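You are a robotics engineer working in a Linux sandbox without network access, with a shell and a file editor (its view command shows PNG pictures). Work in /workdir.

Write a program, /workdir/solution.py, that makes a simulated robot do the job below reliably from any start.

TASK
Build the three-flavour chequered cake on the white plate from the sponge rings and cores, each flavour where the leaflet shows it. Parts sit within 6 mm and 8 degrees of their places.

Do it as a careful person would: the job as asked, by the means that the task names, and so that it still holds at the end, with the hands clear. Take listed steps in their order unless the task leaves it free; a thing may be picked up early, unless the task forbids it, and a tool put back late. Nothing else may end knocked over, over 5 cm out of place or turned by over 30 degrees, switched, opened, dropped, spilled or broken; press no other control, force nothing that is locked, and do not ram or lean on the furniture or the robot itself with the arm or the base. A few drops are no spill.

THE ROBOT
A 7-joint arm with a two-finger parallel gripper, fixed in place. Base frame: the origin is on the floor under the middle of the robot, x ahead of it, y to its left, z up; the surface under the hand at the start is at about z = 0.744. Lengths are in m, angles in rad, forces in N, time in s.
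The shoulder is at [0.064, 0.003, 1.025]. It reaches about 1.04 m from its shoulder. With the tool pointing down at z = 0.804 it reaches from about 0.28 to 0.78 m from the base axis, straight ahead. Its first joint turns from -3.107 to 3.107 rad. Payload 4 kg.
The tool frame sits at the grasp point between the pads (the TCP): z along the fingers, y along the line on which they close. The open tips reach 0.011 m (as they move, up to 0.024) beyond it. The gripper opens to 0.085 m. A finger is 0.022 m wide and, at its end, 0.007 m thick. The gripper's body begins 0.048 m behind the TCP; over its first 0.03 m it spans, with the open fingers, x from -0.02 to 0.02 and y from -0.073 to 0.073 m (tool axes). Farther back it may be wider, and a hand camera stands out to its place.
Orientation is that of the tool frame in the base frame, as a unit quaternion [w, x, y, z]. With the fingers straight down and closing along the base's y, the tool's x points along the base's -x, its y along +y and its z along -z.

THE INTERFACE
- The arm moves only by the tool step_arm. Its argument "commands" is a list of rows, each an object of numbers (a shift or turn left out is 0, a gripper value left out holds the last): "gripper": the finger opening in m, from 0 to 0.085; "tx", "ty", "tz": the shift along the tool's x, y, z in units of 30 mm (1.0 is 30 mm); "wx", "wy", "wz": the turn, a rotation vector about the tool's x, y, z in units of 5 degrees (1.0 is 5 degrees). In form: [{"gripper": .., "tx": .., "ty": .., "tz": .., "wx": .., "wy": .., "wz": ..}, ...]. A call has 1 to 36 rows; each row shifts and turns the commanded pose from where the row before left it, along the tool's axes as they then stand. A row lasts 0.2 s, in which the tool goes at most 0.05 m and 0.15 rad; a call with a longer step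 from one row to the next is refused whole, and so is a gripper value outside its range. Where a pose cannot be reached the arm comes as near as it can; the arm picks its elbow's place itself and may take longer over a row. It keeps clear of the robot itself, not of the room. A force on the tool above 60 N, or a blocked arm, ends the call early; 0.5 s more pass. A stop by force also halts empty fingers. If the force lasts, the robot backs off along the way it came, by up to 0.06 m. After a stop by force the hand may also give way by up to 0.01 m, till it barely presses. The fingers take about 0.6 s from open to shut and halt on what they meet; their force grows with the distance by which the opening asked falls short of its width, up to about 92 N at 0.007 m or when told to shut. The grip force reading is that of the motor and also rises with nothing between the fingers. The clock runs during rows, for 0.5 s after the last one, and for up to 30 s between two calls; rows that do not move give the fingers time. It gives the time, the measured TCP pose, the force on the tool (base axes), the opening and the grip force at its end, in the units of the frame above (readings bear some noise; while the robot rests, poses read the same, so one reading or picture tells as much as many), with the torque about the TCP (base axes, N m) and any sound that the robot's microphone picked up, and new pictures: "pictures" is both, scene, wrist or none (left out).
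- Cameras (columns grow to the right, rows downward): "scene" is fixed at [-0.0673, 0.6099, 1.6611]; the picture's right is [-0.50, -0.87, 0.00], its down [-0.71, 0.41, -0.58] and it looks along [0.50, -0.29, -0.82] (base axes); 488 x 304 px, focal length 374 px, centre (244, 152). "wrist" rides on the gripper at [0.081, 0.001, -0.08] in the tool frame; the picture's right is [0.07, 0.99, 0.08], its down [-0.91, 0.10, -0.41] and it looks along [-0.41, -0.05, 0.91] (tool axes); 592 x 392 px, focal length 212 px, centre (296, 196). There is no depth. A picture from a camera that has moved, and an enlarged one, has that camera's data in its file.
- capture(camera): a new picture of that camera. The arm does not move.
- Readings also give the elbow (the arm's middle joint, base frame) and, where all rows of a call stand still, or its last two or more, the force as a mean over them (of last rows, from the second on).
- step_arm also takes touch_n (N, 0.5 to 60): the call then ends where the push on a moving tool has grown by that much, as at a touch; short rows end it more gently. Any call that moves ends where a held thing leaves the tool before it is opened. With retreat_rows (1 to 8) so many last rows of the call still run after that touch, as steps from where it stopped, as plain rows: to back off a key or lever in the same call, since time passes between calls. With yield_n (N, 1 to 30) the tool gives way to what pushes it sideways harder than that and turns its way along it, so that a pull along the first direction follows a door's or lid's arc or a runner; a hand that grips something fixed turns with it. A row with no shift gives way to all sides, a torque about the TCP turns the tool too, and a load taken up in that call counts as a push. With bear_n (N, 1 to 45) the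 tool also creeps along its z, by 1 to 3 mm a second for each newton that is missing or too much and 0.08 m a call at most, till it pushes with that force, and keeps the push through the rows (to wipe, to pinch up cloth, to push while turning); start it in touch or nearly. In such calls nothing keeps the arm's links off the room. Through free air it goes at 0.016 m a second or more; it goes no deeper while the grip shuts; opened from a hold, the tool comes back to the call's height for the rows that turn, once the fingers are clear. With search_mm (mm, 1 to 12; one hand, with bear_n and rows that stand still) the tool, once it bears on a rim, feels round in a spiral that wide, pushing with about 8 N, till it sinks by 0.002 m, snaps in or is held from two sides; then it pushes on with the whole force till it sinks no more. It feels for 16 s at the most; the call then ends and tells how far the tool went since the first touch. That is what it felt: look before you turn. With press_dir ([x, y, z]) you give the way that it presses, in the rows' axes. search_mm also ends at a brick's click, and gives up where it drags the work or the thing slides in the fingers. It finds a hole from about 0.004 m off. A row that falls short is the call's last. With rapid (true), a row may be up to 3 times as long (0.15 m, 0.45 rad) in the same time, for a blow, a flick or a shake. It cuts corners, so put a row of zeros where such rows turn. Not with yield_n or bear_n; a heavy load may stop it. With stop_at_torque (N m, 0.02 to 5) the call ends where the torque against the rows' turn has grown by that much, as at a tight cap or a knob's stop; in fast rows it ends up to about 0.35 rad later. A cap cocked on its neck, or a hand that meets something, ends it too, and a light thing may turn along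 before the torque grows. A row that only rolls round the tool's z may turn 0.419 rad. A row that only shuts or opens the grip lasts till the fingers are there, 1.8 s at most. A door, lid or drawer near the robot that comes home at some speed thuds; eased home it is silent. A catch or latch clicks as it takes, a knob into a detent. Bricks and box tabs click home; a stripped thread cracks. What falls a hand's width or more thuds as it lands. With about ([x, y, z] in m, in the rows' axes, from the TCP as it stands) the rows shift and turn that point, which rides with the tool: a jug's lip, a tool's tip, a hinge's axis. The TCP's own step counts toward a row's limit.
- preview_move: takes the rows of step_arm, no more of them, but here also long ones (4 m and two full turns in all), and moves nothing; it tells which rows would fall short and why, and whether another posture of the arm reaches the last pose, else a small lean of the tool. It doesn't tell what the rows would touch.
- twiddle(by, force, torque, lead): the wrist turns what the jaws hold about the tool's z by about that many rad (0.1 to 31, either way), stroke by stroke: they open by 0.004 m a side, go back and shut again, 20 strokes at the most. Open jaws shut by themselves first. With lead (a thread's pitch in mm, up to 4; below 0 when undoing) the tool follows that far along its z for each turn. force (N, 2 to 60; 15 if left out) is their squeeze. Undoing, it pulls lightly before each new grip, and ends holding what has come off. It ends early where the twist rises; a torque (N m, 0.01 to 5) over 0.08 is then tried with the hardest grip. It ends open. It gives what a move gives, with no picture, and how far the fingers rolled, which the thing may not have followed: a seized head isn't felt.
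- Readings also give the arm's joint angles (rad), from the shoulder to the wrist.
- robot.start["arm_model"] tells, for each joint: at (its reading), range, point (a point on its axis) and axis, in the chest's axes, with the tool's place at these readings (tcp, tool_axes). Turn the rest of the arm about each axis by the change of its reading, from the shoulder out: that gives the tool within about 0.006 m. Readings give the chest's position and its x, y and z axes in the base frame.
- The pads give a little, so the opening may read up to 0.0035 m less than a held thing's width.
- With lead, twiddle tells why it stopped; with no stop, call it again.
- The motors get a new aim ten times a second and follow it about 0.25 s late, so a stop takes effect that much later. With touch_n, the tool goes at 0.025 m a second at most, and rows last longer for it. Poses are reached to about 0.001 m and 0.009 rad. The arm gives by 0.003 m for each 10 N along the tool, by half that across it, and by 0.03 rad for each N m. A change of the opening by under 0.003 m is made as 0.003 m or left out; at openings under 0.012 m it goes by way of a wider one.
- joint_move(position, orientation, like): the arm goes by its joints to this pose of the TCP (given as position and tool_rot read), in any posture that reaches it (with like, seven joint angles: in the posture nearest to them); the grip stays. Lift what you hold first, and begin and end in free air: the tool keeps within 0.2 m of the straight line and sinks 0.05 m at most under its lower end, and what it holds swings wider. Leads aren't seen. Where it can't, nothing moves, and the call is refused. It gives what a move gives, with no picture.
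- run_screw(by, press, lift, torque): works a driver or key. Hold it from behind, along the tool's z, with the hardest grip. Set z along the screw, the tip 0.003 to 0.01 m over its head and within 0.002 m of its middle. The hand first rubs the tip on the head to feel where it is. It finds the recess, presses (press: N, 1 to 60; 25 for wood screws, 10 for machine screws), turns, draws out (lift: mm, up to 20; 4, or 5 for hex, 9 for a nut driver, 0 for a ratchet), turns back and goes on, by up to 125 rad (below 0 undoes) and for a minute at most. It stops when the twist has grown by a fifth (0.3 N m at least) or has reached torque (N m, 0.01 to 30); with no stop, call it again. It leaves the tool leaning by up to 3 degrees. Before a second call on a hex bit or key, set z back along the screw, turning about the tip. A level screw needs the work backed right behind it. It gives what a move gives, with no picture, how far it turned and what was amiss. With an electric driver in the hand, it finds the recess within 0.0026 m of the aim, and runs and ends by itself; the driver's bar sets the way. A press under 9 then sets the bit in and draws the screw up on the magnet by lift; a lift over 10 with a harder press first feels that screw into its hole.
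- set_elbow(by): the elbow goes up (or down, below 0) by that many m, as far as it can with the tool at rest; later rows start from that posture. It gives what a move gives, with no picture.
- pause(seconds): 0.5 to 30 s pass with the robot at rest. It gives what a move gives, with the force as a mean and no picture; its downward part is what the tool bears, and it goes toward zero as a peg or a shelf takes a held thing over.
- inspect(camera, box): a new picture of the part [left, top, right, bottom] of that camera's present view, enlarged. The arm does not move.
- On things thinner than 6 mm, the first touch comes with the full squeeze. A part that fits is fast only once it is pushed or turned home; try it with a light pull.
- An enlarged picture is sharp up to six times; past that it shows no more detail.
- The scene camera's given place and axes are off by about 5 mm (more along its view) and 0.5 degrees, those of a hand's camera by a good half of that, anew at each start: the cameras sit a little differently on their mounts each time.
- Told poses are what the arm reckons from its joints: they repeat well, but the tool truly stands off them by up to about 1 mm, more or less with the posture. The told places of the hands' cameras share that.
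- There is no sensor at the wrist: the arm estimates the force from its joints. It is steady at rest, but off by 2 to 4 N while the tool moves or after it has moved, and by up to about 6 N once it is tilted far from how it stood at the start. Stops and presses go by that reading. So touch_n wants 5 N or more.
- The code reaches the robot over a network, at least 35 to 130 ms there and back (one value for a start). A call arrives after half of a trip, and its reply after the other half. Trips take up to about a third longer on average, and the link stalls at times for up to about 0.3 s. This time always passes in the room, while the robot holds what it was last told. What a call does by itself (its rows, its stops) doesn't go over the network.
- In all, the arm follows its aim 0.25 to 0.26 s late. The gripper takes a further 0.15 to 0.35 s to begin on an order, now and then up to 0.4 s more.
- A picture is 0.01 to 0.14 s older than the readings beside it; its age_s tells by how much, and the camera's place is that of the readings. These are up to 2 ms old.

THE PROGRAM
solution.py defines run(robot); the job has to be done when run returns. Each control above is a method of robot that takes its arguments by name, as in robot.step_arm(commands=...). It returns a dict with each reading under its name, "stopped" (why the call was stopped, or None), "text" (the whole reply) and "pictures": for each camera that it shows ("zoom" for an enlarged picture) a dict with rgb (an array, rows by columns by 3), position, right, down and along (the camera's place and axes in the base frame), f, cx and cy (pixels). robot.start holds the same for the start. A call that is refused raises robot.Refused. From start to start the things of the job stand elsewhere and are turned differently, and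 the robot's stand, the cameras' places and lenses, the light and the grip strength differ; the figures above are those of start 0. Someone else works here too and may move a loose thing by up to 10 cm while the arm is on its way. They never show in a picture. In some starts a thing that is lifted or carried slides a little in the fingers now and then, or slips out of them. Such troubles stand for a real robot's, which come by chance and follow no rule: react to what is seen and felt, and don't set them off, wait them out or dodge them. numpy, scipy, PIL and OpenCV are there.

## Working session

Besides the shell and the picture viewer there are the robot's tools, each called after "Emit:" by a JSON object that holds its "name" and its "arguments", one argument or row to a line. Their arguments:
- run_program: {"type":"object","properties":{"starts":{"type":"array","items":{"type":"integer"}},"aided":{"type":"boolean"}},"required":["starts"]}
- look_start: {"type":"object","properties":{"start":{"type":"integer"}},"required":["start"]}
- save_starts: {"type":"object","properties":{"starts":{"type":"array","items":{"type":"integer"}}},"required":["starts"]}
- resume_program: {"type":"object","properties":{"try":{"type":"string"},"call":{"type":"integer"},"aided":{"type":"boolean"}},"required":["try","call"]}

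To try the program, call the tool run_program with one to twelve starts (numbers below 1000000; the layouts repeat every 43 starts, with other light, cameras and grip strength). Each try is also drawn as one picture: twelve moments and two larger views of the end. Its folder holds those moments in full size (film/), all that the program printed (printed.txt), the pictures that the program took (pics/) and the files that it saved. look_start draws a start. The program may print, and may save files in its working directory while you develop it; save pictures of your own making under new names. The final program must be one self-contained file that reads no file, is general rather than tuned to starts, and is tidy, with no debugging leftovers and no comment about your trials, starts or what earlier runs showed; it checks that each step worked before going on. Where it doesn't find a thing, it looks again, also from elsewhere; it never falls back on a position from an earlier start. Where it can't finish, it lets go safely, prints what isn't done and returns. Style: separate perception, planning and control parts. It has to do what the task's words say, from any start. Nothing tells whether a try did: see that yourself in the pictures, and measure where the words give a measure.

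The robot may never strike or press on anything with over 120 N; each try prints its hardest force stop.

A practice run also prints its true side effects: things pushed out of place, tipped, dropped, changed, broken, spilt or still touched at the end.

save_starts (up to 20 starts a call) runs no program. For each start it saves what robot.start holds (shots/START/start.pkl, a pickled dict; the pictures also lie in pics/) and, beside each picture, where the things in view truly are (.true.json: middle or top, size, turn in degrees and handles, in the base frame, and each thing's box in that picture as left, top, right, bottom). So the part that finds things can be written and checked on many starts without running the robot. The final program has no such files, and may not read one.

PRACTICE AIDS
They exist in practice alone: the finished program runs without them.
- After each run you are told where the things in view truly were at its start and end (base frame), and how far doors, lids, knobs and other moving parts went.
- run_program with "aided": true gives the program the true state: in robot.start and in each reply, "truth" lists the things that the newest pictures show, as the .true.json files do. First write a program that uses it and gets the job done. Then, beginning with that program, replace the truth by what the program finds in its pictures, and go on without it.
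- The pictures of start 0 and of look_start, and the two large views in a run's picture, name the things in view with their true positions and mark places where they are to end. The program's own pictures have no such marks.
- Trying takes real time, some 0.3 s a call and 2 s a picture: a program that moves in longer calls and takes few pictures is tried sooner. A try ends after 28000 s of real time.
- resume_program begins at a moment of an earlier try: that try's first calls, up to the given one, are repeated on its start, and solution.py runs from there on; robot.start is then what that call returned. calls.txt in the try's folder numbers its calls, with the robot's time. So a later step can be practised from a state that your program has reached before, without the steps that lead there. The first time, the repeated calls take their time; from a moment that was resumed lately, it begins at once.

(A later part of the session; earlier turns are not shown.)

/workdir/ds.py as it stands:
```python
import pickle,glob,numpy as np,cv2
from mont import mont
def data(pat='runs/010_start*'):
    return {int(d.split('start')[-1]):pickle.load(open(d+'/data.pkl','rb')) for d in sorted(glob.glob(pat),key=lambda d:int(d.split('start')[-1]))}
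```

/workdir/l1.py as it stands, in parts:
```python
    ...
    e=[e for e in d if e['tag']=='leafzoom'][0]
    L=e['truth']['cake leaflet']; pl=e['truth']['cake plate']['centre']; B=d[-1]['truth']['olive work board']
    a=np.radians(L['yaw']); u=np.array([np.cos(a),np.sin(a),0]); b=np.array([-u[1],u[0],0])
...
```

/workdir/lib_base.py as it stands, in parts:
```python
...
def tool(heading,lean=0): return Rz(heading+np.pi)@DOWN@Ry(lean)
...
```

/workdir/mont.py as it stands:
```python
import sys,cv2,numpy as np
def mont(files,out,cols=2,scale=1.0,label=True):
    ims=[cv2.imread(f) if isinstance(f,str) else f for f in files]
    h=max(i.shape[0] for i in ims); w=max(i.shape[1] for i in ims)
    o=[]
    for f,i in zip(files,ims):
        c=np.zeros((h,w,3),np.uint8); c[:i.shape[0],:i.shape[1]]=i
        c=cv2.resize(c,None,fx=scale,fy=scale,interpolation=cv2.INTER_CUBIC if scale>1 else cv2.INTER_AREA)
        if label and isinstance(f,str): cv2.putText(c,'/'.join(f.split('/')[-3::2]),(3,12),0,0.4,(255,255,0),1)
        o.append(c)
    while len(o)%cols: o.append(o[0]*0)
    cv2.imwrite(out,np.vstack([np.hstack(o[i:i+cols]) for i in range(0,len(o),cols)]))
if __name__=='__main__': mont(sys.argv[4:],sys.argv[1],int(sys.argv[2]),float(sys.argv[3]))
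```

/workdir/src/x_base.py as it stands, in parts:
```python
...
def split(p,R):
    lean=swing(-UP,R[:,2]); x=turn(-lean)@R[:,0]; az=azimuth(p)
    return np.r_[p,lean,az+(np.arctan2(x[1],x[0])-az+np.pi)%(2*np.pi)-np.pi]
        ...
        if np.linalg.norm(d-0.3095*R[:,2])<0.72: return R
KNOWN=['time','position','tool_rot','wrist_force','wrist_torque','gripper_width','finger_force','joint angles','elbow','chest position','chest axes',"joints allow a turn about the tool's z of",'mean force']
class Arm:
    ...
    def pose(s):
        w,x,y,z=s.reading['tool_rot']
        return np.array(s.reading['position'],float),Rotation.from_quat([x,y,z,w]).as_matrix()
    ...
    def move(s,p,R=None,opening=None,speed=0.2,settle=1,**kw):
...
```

View /workdir/v/a.png

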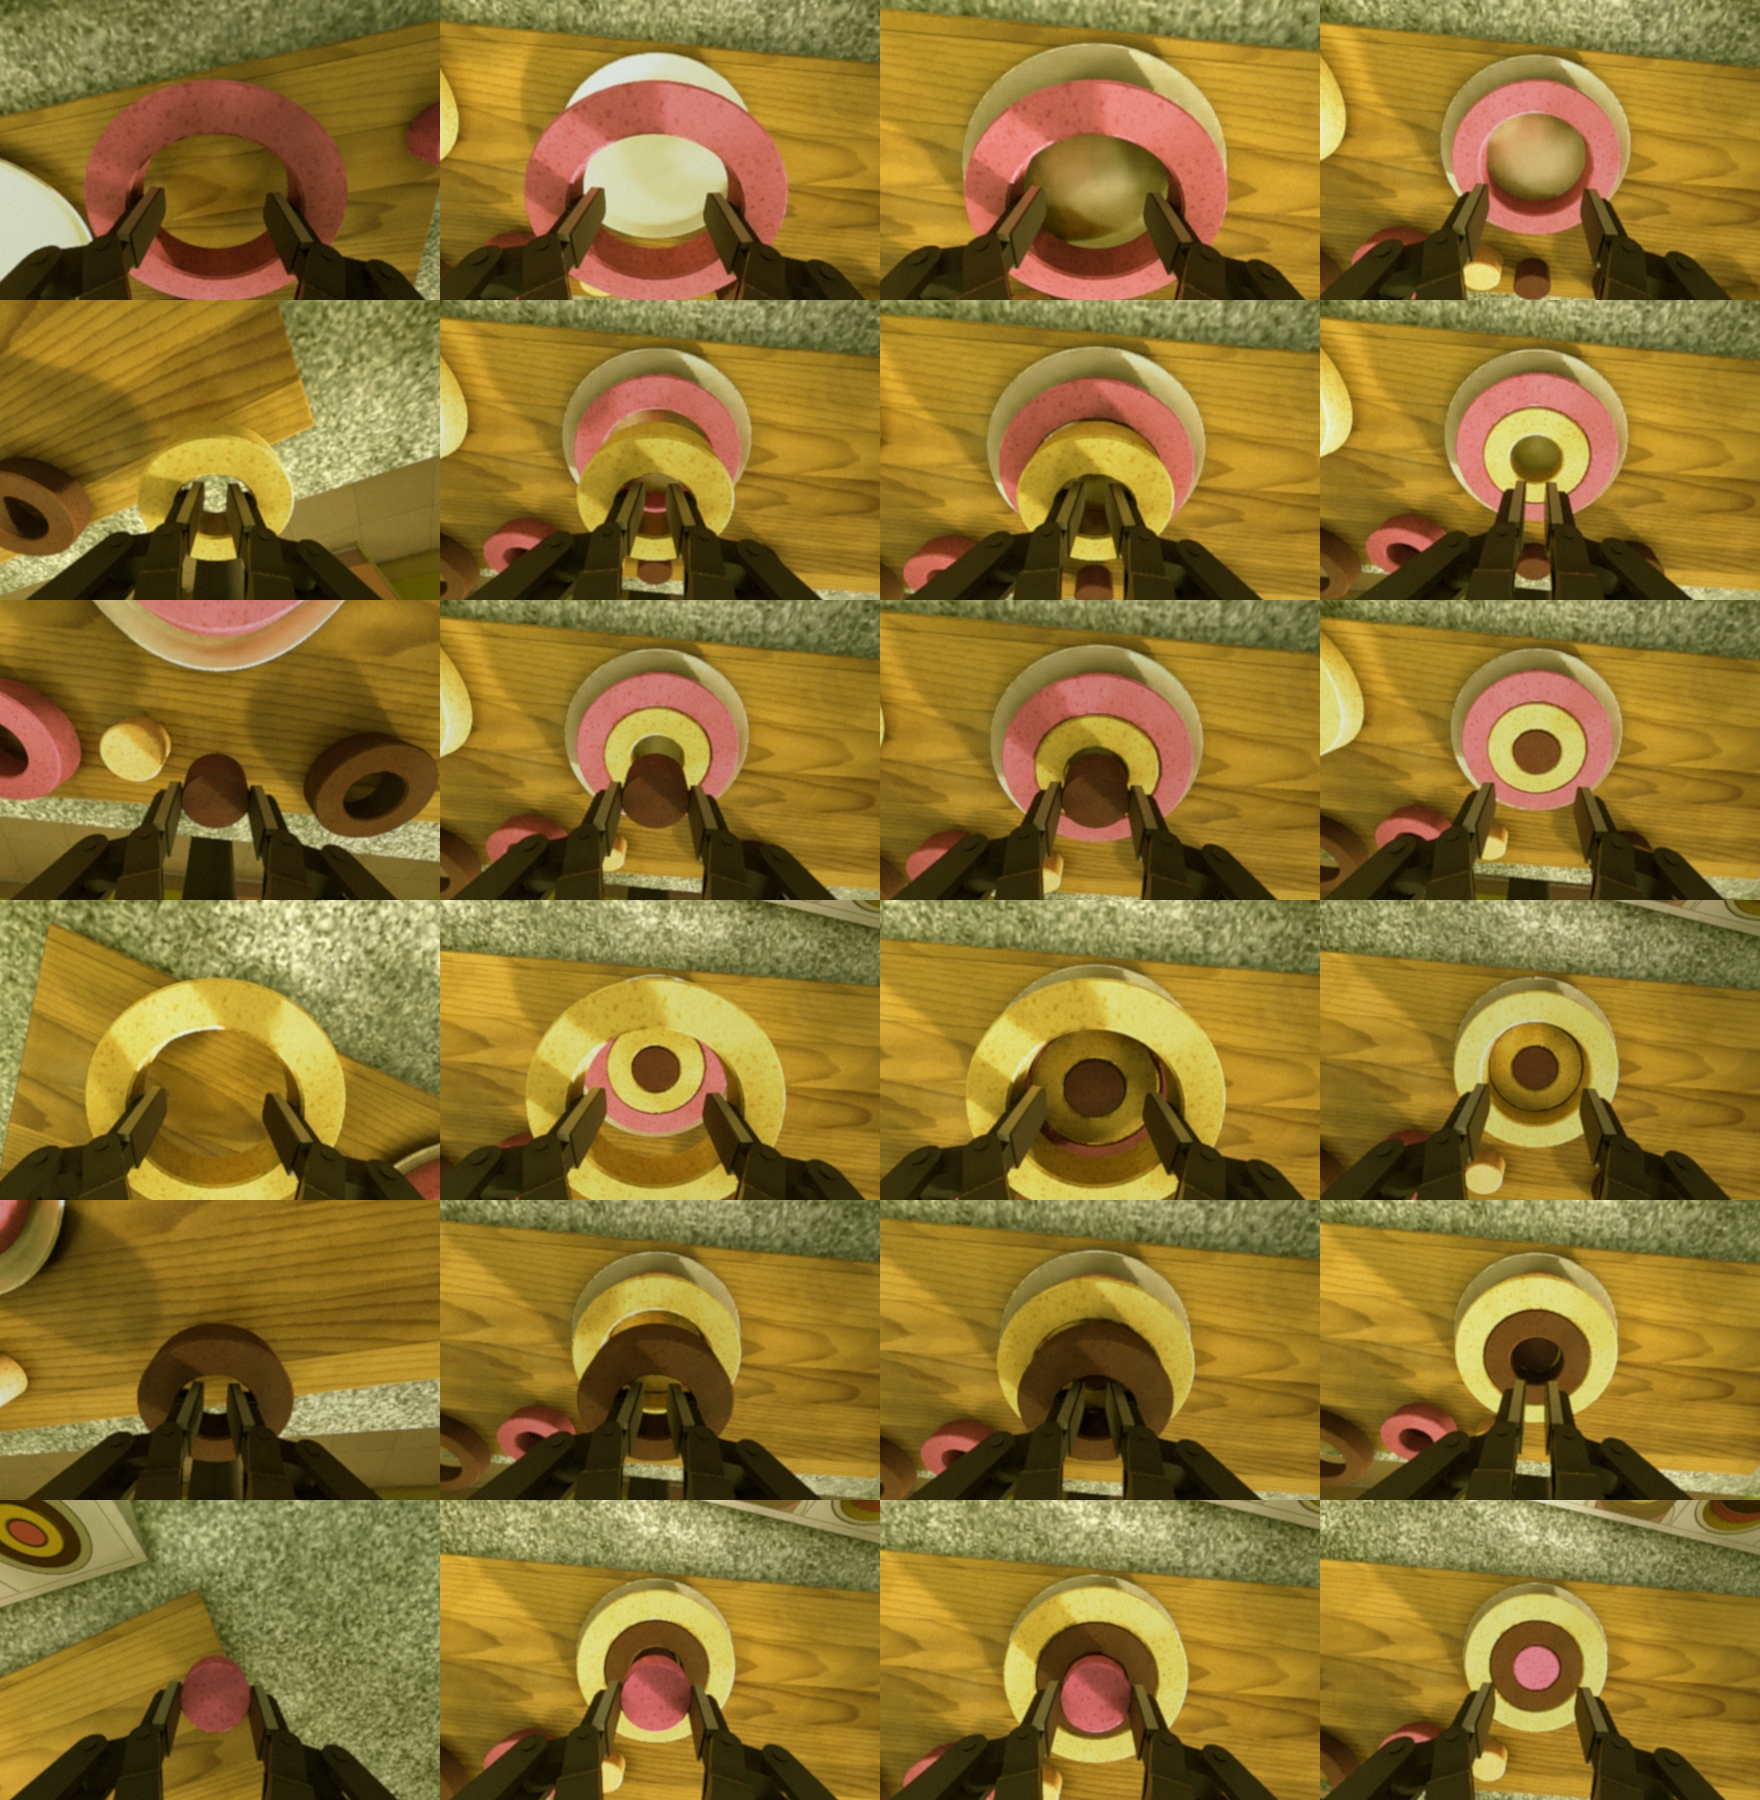

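```bash
cd /workdir && cp solution.py src/aided_build.py && python3 -c "
from ds import *
from scipy.spatial.transform import Rotation
D=data('runs/012_start*')
for e in D[1][:8]:
    p=e['pic']; A=np.array([p['right'],p['down'],p['along']]); w,x,y,z=e['read']['tool_rot']; R=Rotation.from_quat([x,y,z,w]).as_matrix()
    print(p['position'],(A@(p['position']-e['read']['position'])*1e3).round(2),np.degrees(Rotation.from_matrix(A@R).as_rotvec()).round(2),p['f'],p['age_s'])
o=[]
for s in (0,1,9):
  for e in D[s]:
    if e['tag'].startswith('lift small') : o.append(e['pic']['rgb'][140:310,190:400,::-1].copy())
mont(o,'v/a.png',3,2.8)
"
```

```text
[0.5679 0.0533 1.2482] [   4.16  -35.1  -103.38] [ 20.86  17.15 -85.07] 211.2 0.052
[ 0.5658 -0.1939  1.101 ] [   4.17  -35.19 -103.72] [ 20.96  17.17 -85.02] 211.2 0.05
[0.5818 0.0654 1.1018] [   4.66  -35.44 -103.71] [ 20.87  17.14 -85.09] 211.2 0.044
[0.5614 0.3225 1.1001] [   4.51  -35.31 -103.42] [ 20.88  17.16 -85.05] 211.2 0.022
[ 0.6604 -0.18    0.9896] [   4.06  -35.37 -103.68] [ 20.86  17.16 -84.97] 211.2 0.045
[ 0.6915 -0.1805  0.9087] [   4.56  -35.62 -103.77] [ 20.81  17.2  -85.03] 211.2 0.037
[ 0.6914 -0.1804  0.8889] [   4.05  -35.37 -103.25] [ 20.92  17.09 -85.07] 211.2 0.023
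[0.7081 0.0742 0.9236] [   4.4   -35.39 -103.66] [ 20.86  17.14 -85.04] 211.2 0.046
```

View /workdir/v/a.png

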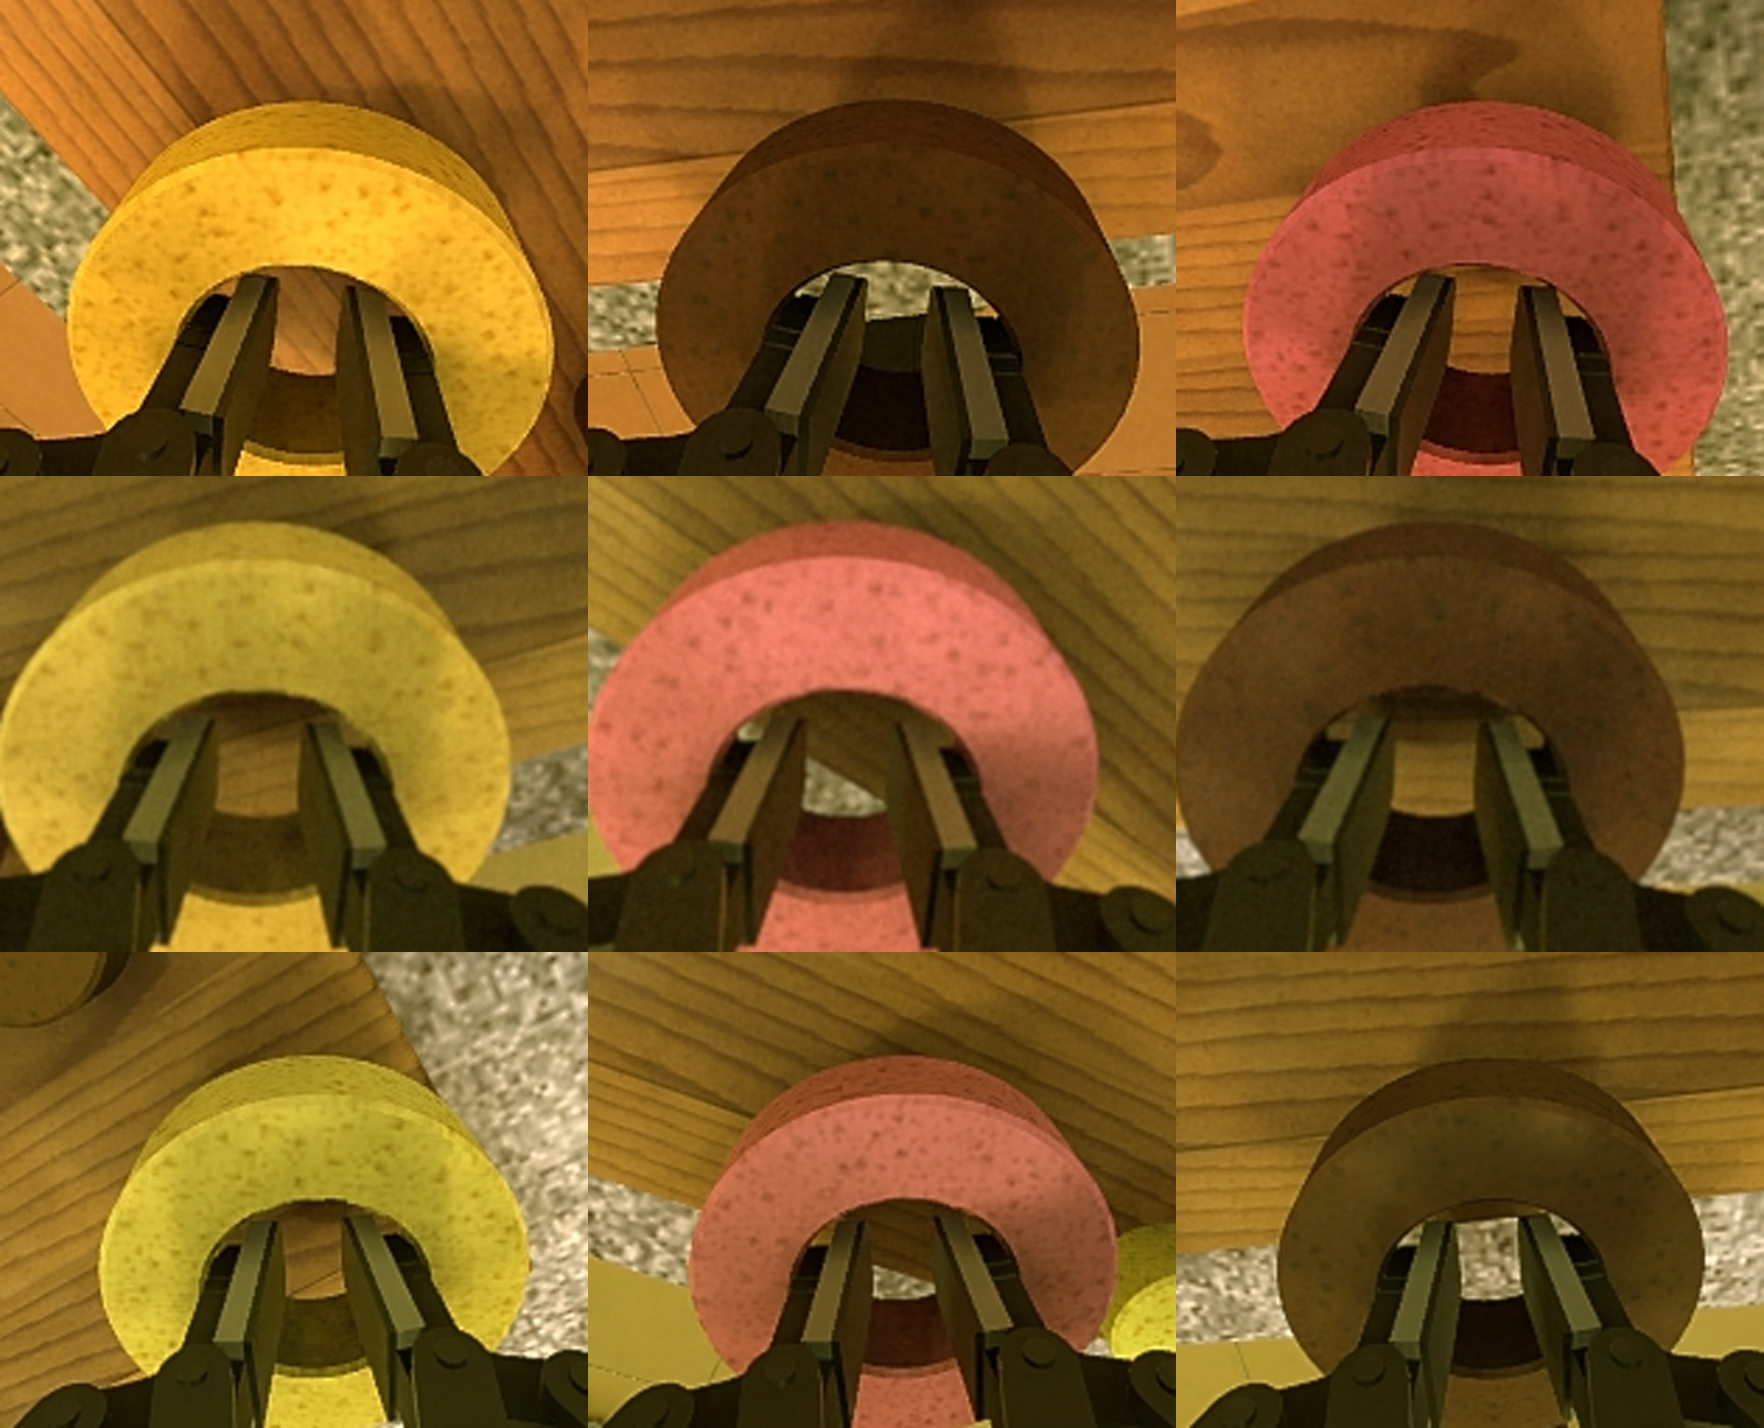

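```bash
cd /workdir && cat > src/a_head.py <<'EOF'
"""Builds the three-flavour chequered cake on the white plate, as the leaflet shows it.

The file has five parts: geometry, perception (pictures to poses and flavours), planning
(poses to grasps), control (grasps to rows for the arm) and the job that ties them together.
Lengths are in metres and angles in radians, in the robot's base frame.
"""
from dataclasses import dataclass, field, replace
from itertools import permutations, product
from typing import NamedTuple

import cv2
import numpy as np
from scipy.spatial.transform import Rotation

# ======================================================================================
# Geometry
# ======================================================================================

UP = np.array([0.0, 0.0, 1.0])
KINDS = ("large ring", "small ring", "core")
FLAVOURS = ("cocoa", "lemon", "cherry")

# Outer radius, inner radius and height at scale 1. Of the plate only the rim is modelled.
SHAPES = {
    "large ring": (0.069, 0.04675, 0.025),
    "small ring": (0.04525, 0.02375, 0.025),
    "core": (0.02225, 0.0, 0.025),
    "plate": (0.086, 0.0, 0.003),
}
CHAMFER = 0.0013
RIM_OVER_BOARD = 0.0125
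RIM_OVER_PLATE_FLOOR = 0.0035
BOARD_THICKNESS = 0.0175


def unit(vectors):
    return vectors / np.maximum(np.linalg.norm(vectors, axis=-1, keepdims=True), 1e-12)


def turn(rotation_vector):
    return Rotation.from_rotvec(rotation_vector).as_matrix()


def turn_vector(matrix):
    return Rotation.from_matrix(matrix).as_rotvec()


def angle(a, b):
    return float(np.arccos(np.clip(a @ b, -1, 1)))


def swing(a, b):
    """The rotation vector that takes direction a to direction b by the shortest way."""
    return unit(np.cross(a, b)) * angle(a, b)


def level_direction(heading):
    return np.array([np.cos(heading), np.sin(heading), 0.0])


def level_distance(a, b):
    return float(np.linalg.norm((a - b)[:2]))


def tip_length(opening):
    """How far the fingertips reach beyond the TCP; they swing on an arc as the jaws move."""
    return np.sqrt(0.0572 ** 2 - (opening / 2 - 0.005) ** 2) - 0.0327


class Pose(NamedTuple):
    """A pose of the tool; the columns of `axes` are its x, y and z."""
    position: np.ndarray
    axes: np.ndarray

    def shifted(self, shift):
        return Pose(self.position + shift, self.axes)

    def to_base(self, points):
        return self.position + points @ self.axes.T

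    def inverse(self):
        return Pose(-self.position @ self.axes, self.axes.T)


@dataclass(eq=False)
class Body:
    """A ring, a core or the plate's rim, and what a picture told about it."""
    kind: str
    centre: np.ndarray
    scale: float = 1.0
    axis: np.ndarray = field(default_factory=UP.copy)
    support: float = 0.0
    colour: np.ndarray = None
    flavour: str = None

    @property
    def radius(self):
        return SHAPES[self.kind][0] * self.scale

    @property
    def hole(self):
        return SHAPES[self.kind][1] * self.scale

    @property
    def height(self):
        return SHAPES[self.kind][2] * self.scale

    @property
    def tilt(self):
        return float(np.arccos(min(1.0, abs(self.axis[2]))))

    @property
    def half_rise(self):
        """The height of the centre over the lowest point."""
        return self.height / 2 * np.cos(self.tilt) + self.radius * np.sin(self.tilt)

    def carried(self, pose):
        return replace(self, centre=pose.to_base(self.centre), axis=pose.axes @ self.axis)

    def distance(self, points):
        """The distance of points from the surface, below zero inside."""
        offset = points - self.centre
        along = offset @ self.axis
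        across = np.sqrt(np.maximum((offset ** 2).sum(-1) - along ** 2, 0))
        radial = across - self.radius
        if self.hole:
            radial = np.maximum(radial, self.hole - across)
        axial = np.abs(along) - self.height / 2
        outside = np.hypot(np.maximum(radial, 0), np.maximum(axial, 0))
        return outside + np.minimum(np.maximum(radial, axial), 0)


EOF
cat > src/b_view.py <<'EOF'
# ======================================================================================
# Perception
# ======================================================================================

class View:
    """A picture of the wrist camera, with a mask of what the hand hides in it."""

    def __init__(self, picture, tool, opening, mount_error):
        self.rgb = picture["rgb"].astype(np.float32)
        self.eye = np.array(picture["position"], float)
        self.axes = np.array([picture["right"], picture["down"], picture["along"]], float)
        self.focal = picture["f"]
        self.middle = np.array([picture["cx"], picture["cy"]]) - 0.5
        self.tool = tool
        self.correct(mount_error)
        self.clear = np.zeros(self.rgb.shape[:2], np.uint8)
        self.clear[2:-2, 2:-2] = 1
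        self._hide_hand(opening)

    def correct(self, error):
        """Shifts and turns the camera by six numbers, given in its own axes."""
        self.eye = self.eye + error[:3] @ self.axes
        self.axes = turn(-error[3:]) @ self.axes

    def project(self, points):
        local = (points - self.eye) @ self.axes.T
        return self.middle + self.focal * local[..., :2] / np.maximum(local[..., 2:], 1e-3)

    def on_level(self, pixels, z):
        """Where the rays through these pixels meet the level z."""
        slopes = (pixels - self.middle) / self.focal
        rays = slopes @ self.axes[:2] + self.axes[2]
        return self.eye + rays * (z - self.eye[2]) / np.minimum(rays[..., 2:], -1e-3)

    def sample(self, pixels):
        """The colours at a two-dimensional array of pixel positions."""
        return cv2.remap(self.rgb, pixels.astype(np.float32), None, cv2.INTER_LINEAR,
                         borderMode=cv2.BORDER_REPLICATE)

    def shows(self, pixels):
        limit = np.array(self.clear.shape[::-1]) - 1
        index = np.clip(np.rint(pixels), 0, limit).astype(int)
        return self.clear[index[..., 1], index[..., 0]] > 0

    def hide(self, body):
        """Masks a body out, so that what lies behind it can be measured."""
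        frame = facing_frame(body, self.eye)
        covered = self._hull(np.vstack([circle(body, frame, body.radius + 0.002, side)
                                        for side in (1, -1)]))
        if body.hole:
            top, bottom = (self._hull(circle(body, frame, body.hole - 0.002, side))
                           for side in (1, -1))
            covered &= ~(top & bottom)
        self.clear[covered] = 0

    def _hide_hand(self, opening):
        pad, tip = opening / 2, tip_length(opening)
        # Cuts through a finger: half width along x, inner and outer y, and z.
        fingertip = [(0.013, pad - 0.003, pad + 0.009, tip + 0.002),
                     (0.013, pad - 0.002, pad + 0.016, tip - 0.012),
                     (0.013, pad - 0.002, pad + 0.016, tip - 0.04)]
        linkage = [(0.021, pad + 0.001, pad + 0.033, tip - 0.038),
                   (0.022, 0.005, 0.078, -0.07), (0.022, 0.005, 0.078, -0.085)]
        palm = [(0.038, 0.0, 0.04, -0.068), (0.038, 0.0, 0.04, -0.085)]
        for cuts, side in product((fingertip, linkage, palm), (1, -1)):
            corners = np.array([(sign * x, side * y, z) for x, *ys, z in cuts
                                for y in ys for sign in (1, -1)])
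            self.clear[self._hull(self.tool.to_base(corners))] = 0

    def _hull(self, points):
        pixels = np.clip(np.rint(self.project(points)), -5000, 5000).astype(np.int32)
        return cv2.fillConvexPoly(np.zeros_like(self.clear), cv2.convexHull(pixels), 1) > 0


# ---- Fitting a body's outline to the edges in a picture -------------------------------

ROUND = np.linspace(0, 2 * np.pi, 60, endpoint=False)
COS, SIN = np.cos(ROUND), np.sin(ROUND)
CLEAR_EDGE = 0.03  # relative change of colour per pixel


def facing_frame(body, eye):
    """Rows x, y, z of the body's frame in which the eye lies at y = 0 and x, z > 0."""
    sight = eye - body.centre
    z = body.axis if sight @ body.axis > 0 else -body.axis
    y = unit(np.cross(z, sight + [1e-7, 2e-7, 0]))
    return np.array([np.cross(y, z), y, z])


def circle(body, frame, radius, side):
    """Points round the face that is turned to the eye (side 1) or away from it (-1)."""
    local = np.c_[radius * COS, radius * SIN, np.full_like(COS, side * body.height / 2)]
    return body.centre + local @ frame


def outline(body, eye):
    """Points on the edges that the eye sees, their directions, and how sharp they are."""
    frame = facing_frame(body, eye)
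    out, _, over = frame @ (eye - body.centre)
    half, chamfer = body.height / 2, CHAMFER * body.scale
    tangents = np.c_[-SIN, COS, 0 * COS]
    pieces = []
    for radius, outward in [(body.radius, 1), (body.hole, -1)][:2 if body.hole else 1]:
        facing = outward * (out * COS - radius)
        wall_seen = facing > 0
        flat_sight = np.abs(facing) > over - half
        for side in (1, -1):
            # A silhouette runs along one border of the chamfer, a crease along its middle.
            crease = wall_seen & (side > 0)
            inset = chamfer * np.where(crease, 0.35, flat_sight)
            r, z = radius - outward * inset, side * (half - chamfer + inset)
            seen = wall_seen | (side > 0)
            if body.kind == "plate":
                seen &= ~crease
            if side < 0 and outward < 0:
                share = body.height / (over + half)
                seen &= np.hypot(r * COS + share * (out - r * COS), (1 - share) * r * SIN) < radius
            sharpness = np.where(crease, 0.4, 1.0)
            pieces.append(np.c_[r * COS, r * SIN, z, tangents, sharpness][seen])
    if out > 1.5 * body.radius and body.kind != "plate":
        x = body.radius ** 2 / out
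        y = np.sqrt(body.radius ** 2 - x ** 2)
        pieces.append([(x, side * y, z * half, 0, 0, 1, 1)
                       for side in (1, -1) for z in (-0.6, -0.2, 0.2, 0.6)])
    table = np.vstack(pieces)
    return body.centre + table[:, :3] @ frame, table[:, 3:6] @ frame, table[:, 6]


class Edges(NamedTuple):
    """The edges that were found beside a body's outline."""
    points: np.ndarray    # on the body
    slopes: np.ndarray    # pixels across the outline for each metre that a point shifts
    offsets: np.ndarray   # pixels from the outline to the edge
    weights: np.ndarray
    support: float        # the share of the visible outline that lies on a clear edge


def find_edges(view, body, reach):
    """Looks for the strongest edge within `reach` pixels of each point of the outline."""
    points, tangents, sharpness = outline(body, view.eye)
    whole = sharpness.sum()
    pixels = view.project(points)
    shown = view.shows(pixels)
    if shown.sum() < 8:
        return Edges(points[:0], points[:0], sharpness[:0], sharpness[:0], 0.0)
    points, tangents, sharpness, pixels = (a[shown] for a in (points, tangents, sharpness, pixels))
    along = unit(view.project(points + 1e-4 * tangents) - pixels)
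    across = along[:, ::-1] * [1, -1]

    steps = np.arange(-reach - 1.5, reach + 1.6, 0.5)
    lines = pixels[:, None] + steps[:, None] * across[:, None]
    colours = sum(view.sample(lines + k * along[:, None]) for k in (-1.5, 0, 1.5)) / 3
    change = (colours[:, 4:] + colours[:, 3:-1] - colours[:, 1:-3] - colours[:, :-4]) / 3
    mean = cv2.blur(colours, (9, 1))[:, 2:-2] + 12
    # Shadows and grain change the brightness only, so that counts less than a change of hue.
    brightness = np.linalg.norm(mean, axis=2)
    shading = (change * mean).sum(2) / brightness
    strength = np.sqrt(np.maximum((change ** 2).sum(2) - 0.88 * shading ** 2, 0))
    strength /= brightness.mean(1, keepdims=True)

    before, here, after = strength[:, :-2], strength[:, 1:-1], strength[:, 2:]
    steps = steps[3:-3]
    peaks = here * ((here >= before) & (here > after) & view.shows(lines[:, 3:-3]))
    best = np.argmax(np.sqrt(peaks) * np.exp(-0.5 * (steps / reach) ** 2), axis=1)
    at = np.arange(len(best)), best
    bend = np.maximum(2 * here[at] - before[at] - after[at], 1e-6)
    offsets = steps[best] + np.clip(0.25 * (after[at] - before[at]) / bend, -0.25, 0.25)
    weights = sharpness * np.minimum(peaks[at] / CLEAR_EDGE, 1) ** 2

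    depth = (points - view.eye) @ view.axes[2]
    radial = (across * (pixels - view.middle)).sum(1)
    slopes = np.c_[view.focal * across, -radial] @ view.axes / depth[:, None]
    support = (weights * np.exp(-offsets ** 2)).sum() / max(sharpness.sum(), 0.3 * whole)
    return Edges(points, slopes, offsets, weights, float(support))


def body_slopes(body, edges):
    """How the outline's pixels follow a shift and a turn of the body."""
    return np.c_[edges.slopes, np.cross(edges.points - body.centre, edges.slopes)]


def robust_step(slopes, offsets, weights, width, drift, slack):
    """A least-squares step that discounts outliers and holds `drift` within about `slack`."""
    step, stiffness = np.zeros(len(slack)), 1 / np.square(slack)
    for spread in (3 * width, 1.5 * width, width):
        trust = weights / (1 + ((offsets - slopes @ step) / spread) ** 2) ** 2
        step = np.linalg.solve(slopes.T @ (slopes * trust[:, None]) + np.diag(stiffness),
                               slopes.T @ (trust * offsets) - stiffness * drift)
    return step


def fit(views, guess, rise=0.01, tilt=0.3, reaches=(8, 6, 4, 3, 2)):
    """Moves a body onto its edges; `rise` and `tilt` tell how unsure its height and tilt are."""
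    body, slack = guess, [0.02, 0.02, rise, tilt, tilt, tilt]
    for reach in reaches:
        found = [find_edges(view, body, reach) for view in views]
        step = robust_step(np.vstack([body_slopes(body, edges) for edges in found]),
                           np.concatenate([edges.offsets for edges in found]),
                           np.concatenate([edges.weights for edges in found]), reach / 2,
                           np.r_[body.centre - guess.centre, swing(guess.axis, body.axis)], slack)
        body = replace(body, centre=body.centre + step[:3], axis=turn(step[3:]) @ body.axis)
    return replace(body, support=find_edges(views[-1], body, 3).support)


def calibrate(views, bodies):
    """Fits the bodies, their common scale and the camera's mount to all views at once.

    The bodies and views are changed in place; the change of the mount is returned.
    """
    slack = np.concatenate([[0.05], [0.003] * 3, [0.006] * 3]
                           + [[0.02] * 3 + [0.3] * 3] * len(bodies)
                           + [[0.0003] * 3 + [0.0007] * 3] * len(views))
    total = np.zeros(len(slack))
    blocks = [slice(start, start + 6) for start in range(1, len(slack), 6)]
    mount, of_body, of_view = blocks[0], blocks[1:1 + len(bodies)], blocks[1 + len(bodies):]
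    for reach in (7, 6, 5, 4, 3, 3, 2, 2, 2):
        tables = []
        for (body, body_block), (view, view_block) in product(zip(bodies, of_body),
                                                              zip(views, of_view)):
            edges = find_edges(view, body, reach)
            slopes = np.zeros((len(edges.points), len(slack)))
            slopes[:, 0] = (edges.slopes * (edges.points - body.centre)).sum(1)
            slopes[:, body_block] = body_slopes(body, edges)
            slopes[:, mount] = slopes[:, view_block] = -np.c_[
                edges.slopes @ view.axes.T,
                np.cross(edges.points - view.eye, edges.slopes) @ view.axes.T]
            tables.append((slopes, edges.offsets, edges.weights))
        step = robust_step(*map(np.concatenate, zip(*tables)), reach / 2, total, slack)
        total += step
        for body, block in zip(bodies, of_body):
            body.scale *= 1 + step[0]
            body.centre = body.centre + step[block][:3]
            body.axis = turn(step[block][3:]) @ body.axis
        for view, block in zip(views, of_view):
            view.correct(step[mount] + step[block])
    return total[mount]


EOF
cat > dev.py <<'EOF'
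import glob,sys,time
for f in sorted(glob.glob('/workdir/src/[a-h]_*.py')): exec(compile(open(f).read(),f,'exec'))
from ds import data
from mont import mont
np.set_printoptions(suppress=True,linewidth=200)
def mkview(e,m=np.zeros(6)):
    w,x,y,z=e['read']['tool_rot']
    return View(e['pic'],Pose(np.array(e['read']['position']),Rotation.from_quat([x,y,z,w]).as_matrix()),e['read']['gripper_width'],m)
def kind_of(n): return 'plate' if 'plate' in n else 'core' if 'core' in n else n.split()[0]+' ring'
def true_scale(T): return np.mean([t['size'][0]/0.138 for n,t in T.items() if n.startswith('large')][:1]+[T['cake plate']['size'][0]/0.172])
def tbody(T,n):
    s=true_scale(T); c=np.array(T[n]['centre'])
    if n=='cake plate': c[2]+=0.0055*s
    return Body(kind_of(n),c,s,flavour=next((f for f in FLAVOURS if f in n),None))
def things(T): return [n for n in T if 'sponge' in n or n=='cake plate']
def draw(v,bodies,k=2,crop=None,mask=True,txt=None):
    im=v.rgb[:,:,::-1].astype('u1').copy(); im=cv2.resize(im,None,fx=k,fy=k,interpolation=cv2.INTER_CUBIC)
    if mask:
        cs,_=cv2.findContours(cv2.resize(v.clear,None,fx=k,fy=k,interpolation=0),cv2.RETR_LIST,1); cv2.drawContours(im,cs,-1,(255,255,0),1)
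    for b in bodies:
        P=(v.project(outline(b,v.eye)[0])+.5)*k-.5
        for p in P: cv2.circle(im,tuple(np.clip(p*8,-1e5,1e5).round().astype(int)),int(4*k**.5),(255,0,0),-1,cv2.LINE_AA,3)
        cv2.putText(im,'%s %.2f %d'%((b.flavour or '')[:2],b.support,np.degrees(b.tilt)),tuple(np.clip(P.min(0),-1e4,1e4).astype(int)),0,0.4,(255,255,255),1)
    if crop is not None:
        c,h=crop; im=cv2.getRectSubPix(im,(int(2*h*k),int(2*h*k)),tuple(float(x) for x in (v.project(c)*k).round()+.5))
    if txt: cv2.putText(im,txt,(3,12),0,0.45,(0,255,255),1)
    return im
EOF
cat > t1.py <<'EOF'
from dev import *
o=[]
for pat in ('runs/012_start*','runs/010_start*'):
  for s,L in data(pat).items():
    E=[e for e in L if e['tag'] in('over','survey','plate')]; V=[mkview(e) for e in E]; T=E[-1]['truth']
    N=[n for n in things(T) if T[n]['tilt']==0 and np.allclose(T[n]['centre'],E[0]['truth'].get(n,T[n])['centre'],atol=0.002)]
    B=[tbody(T,n) for n in N]; t=time.time(); m=calibrate(V,B); t=time.time()-t
    d=np.array([b.centre-tbody(T,n).centre for b,n in zip(B,N)])*1e3; isp=np.array([b.kind=='plate' for b in B])
    print(s,'s %.4f %+.4f'%(true_scale(T),B[0].scale-true_scale(T)),(m[:3]*1e3).round(1),np.degrees(m[3:]).round(2),'d',d[~isp].mean(0).round(1),d[~isp].std(0).round(1),'plate',d[isp].round(1),'tilt %.1f'%np.degrees(max(b.tilt for b in B)),'sup',np.round([max(find_edges(v,b,3).support for v in V) for b in B],2).min(),'%.1fs'%t)
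    if len(o)<4: o.append(draw(V[2],B,1.5))
mont(o,'v/a.png',2)
EOF
python3 t1.py
```

```text
0 s 0.9710 -0.0036 [-1.4  0.6  1.1] [-0.02  0.15 -0.3 ] d [-0.2 -0.1  4.4] [0.4 0.3 0.5] plate [[0.2 0.2 5.5]] tilt 1.6 sup 0.8 0.3s
1 s 1.0711 -0.0023 [ 1.6 -0.6 -0.3] [ 0.07  0.18 -0.08] d [ 0.1  0.4 -1.7] [0.5 0.5 0.3] plate [[0.1 0.6 0. ]] tilt 2.7 sup 0.7 0.3s
9 s 1.0131 -0.0075 [-1.6  1.4 -0.1] [ 0.24 -0.03 -0.07] d [ 0.2 -1.4 -1.6] [1.  0.5 0.3] plate [[ 0.6 -2.3 -0.3]] tilt 1.3 sup 0.81 0.3s
17 s 1.0000 -0.0024 [-0.6  0.7  0.3] [-0.21  0.05 -0.08] d [-1.2 -0.1  0.8] [1.1 0.6 2.4] plate [[-1.7  1.8  2.9]] tilt 15.7 sup 0.61 0.3s
0 s 0.9710 -0.0028 [-1.9  1.   3.2] [ 0.02  0.23 -0.31] d [-0.4 -0.1  2.3] [0.4 0.3 0.3] plate [[-0.3  0.2  3.3]] tilt 6.2 sup 0.76 0.4s
1 s 1.0711 -0.0038 [ 2.7 -0.2 -0.7] [ 0.09  0.09 -0.03] d [-0.  -0.1 -0.7] [0.3 0.4 0.3] plate [[-0.1 -0.1  1. ]] tilt 2.4 sup 0.69 0.4s
3 s 0.9644 -0.0005 [-0.4  0.1  1.1] [ 0.18 -0.21  0.16] d [-0.8  0.3  1.9] [0.3 0.5 0.3] plate [[-0.4  0.6  2.9]] tilt 3.1 sup 0.81 0.3s
5 s 1.0551 -0.0027 [-3.8  1.5  0. ] [ 0.    0.14 -0.21] d [-0.5  0.6  1.6] [0.3 0.4 0.4] plate [[-1.2  0.5  2.6]] tilt 3.0 sup 0.76 0.3s
7 s 1.0131 -0.0042 [-1.9 -0.6 -0.6] [ 0.06 -0.39 -0.18] d [ 0.1 -0.  -0.3] [0.3 0.6 0.3] plate [[-0.3  0.7  0.7]] tilt 2.0 sup 0.79 0.4s
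11 s 1.0261 -0.0044 [ 1.2  5.3 -0.2] [0.11 0.   0.03] d [ 0.6 -1.   0.4] [0.5 0.2 0.3] plate [[ 0.3 -0.5  1.7]] tilt 1.9 sup 0.77 0.3s
12 s 0.9869 -0.0022 [-0.4 -0.9 -0. ] [ 0.1   0.08 -0.01] d [-0.6 -0.4 -0.2] [0.3 0.4 0.3] plate [[-1.2 -0.1  1.8]] tilt 2.3 sup 0.71 0.3s
14 s 1.0131 -0.0000 [-2.   0.  -2.5] [ 0.07 -0.07  0.11] d [ 0.4  0.1 -1.3] [0.4 0.2 0.2] plate [[-0.1  0.2  0.6]] tilt 1.9 sup 0.74 0.4s
16 s 1.0421 -0.0040 [0.3 0.9 2.4] [-0.15  0.01 -0.39] d [ 0.5 -0.5  2.1] [0.4 0.7 0.2] plate [[-0.1 -1.2  3.8]] tilt 1.9 sup 0.79 0.4s
17 s 1.0000 +0.0005 [0.2 0.6 1.2] [-0.13 -0.   -0.  ] d [-0.3 -0.3 -1. ] [0.4 0.4 0.6] plate [[-1.4 -0.2  0.2]] tilt 1.9 sup 0.65 0.4s
22 s 0.9935 +0.0002 [ 3.2 -1.  -3.4] [ 0.02  0.24 -0.21] d [ 0.7 -0.4 -5.2] [0.4 0.4 0.5] plate [[ 0.7 -0.1 -3.2]] tilt 2.9 sup 0.82 0.4s
27 s 0.9224 -0.0002 [-0.6 -0.5 -2.7] [-0.07  0.05  0.04] d [ 1.4  0.1 -2.5] [0.5 0.4 0.2] plate [[ 0.8  0.2 -1. ]] tilt 2.0 sup 0.81 0.4s
```

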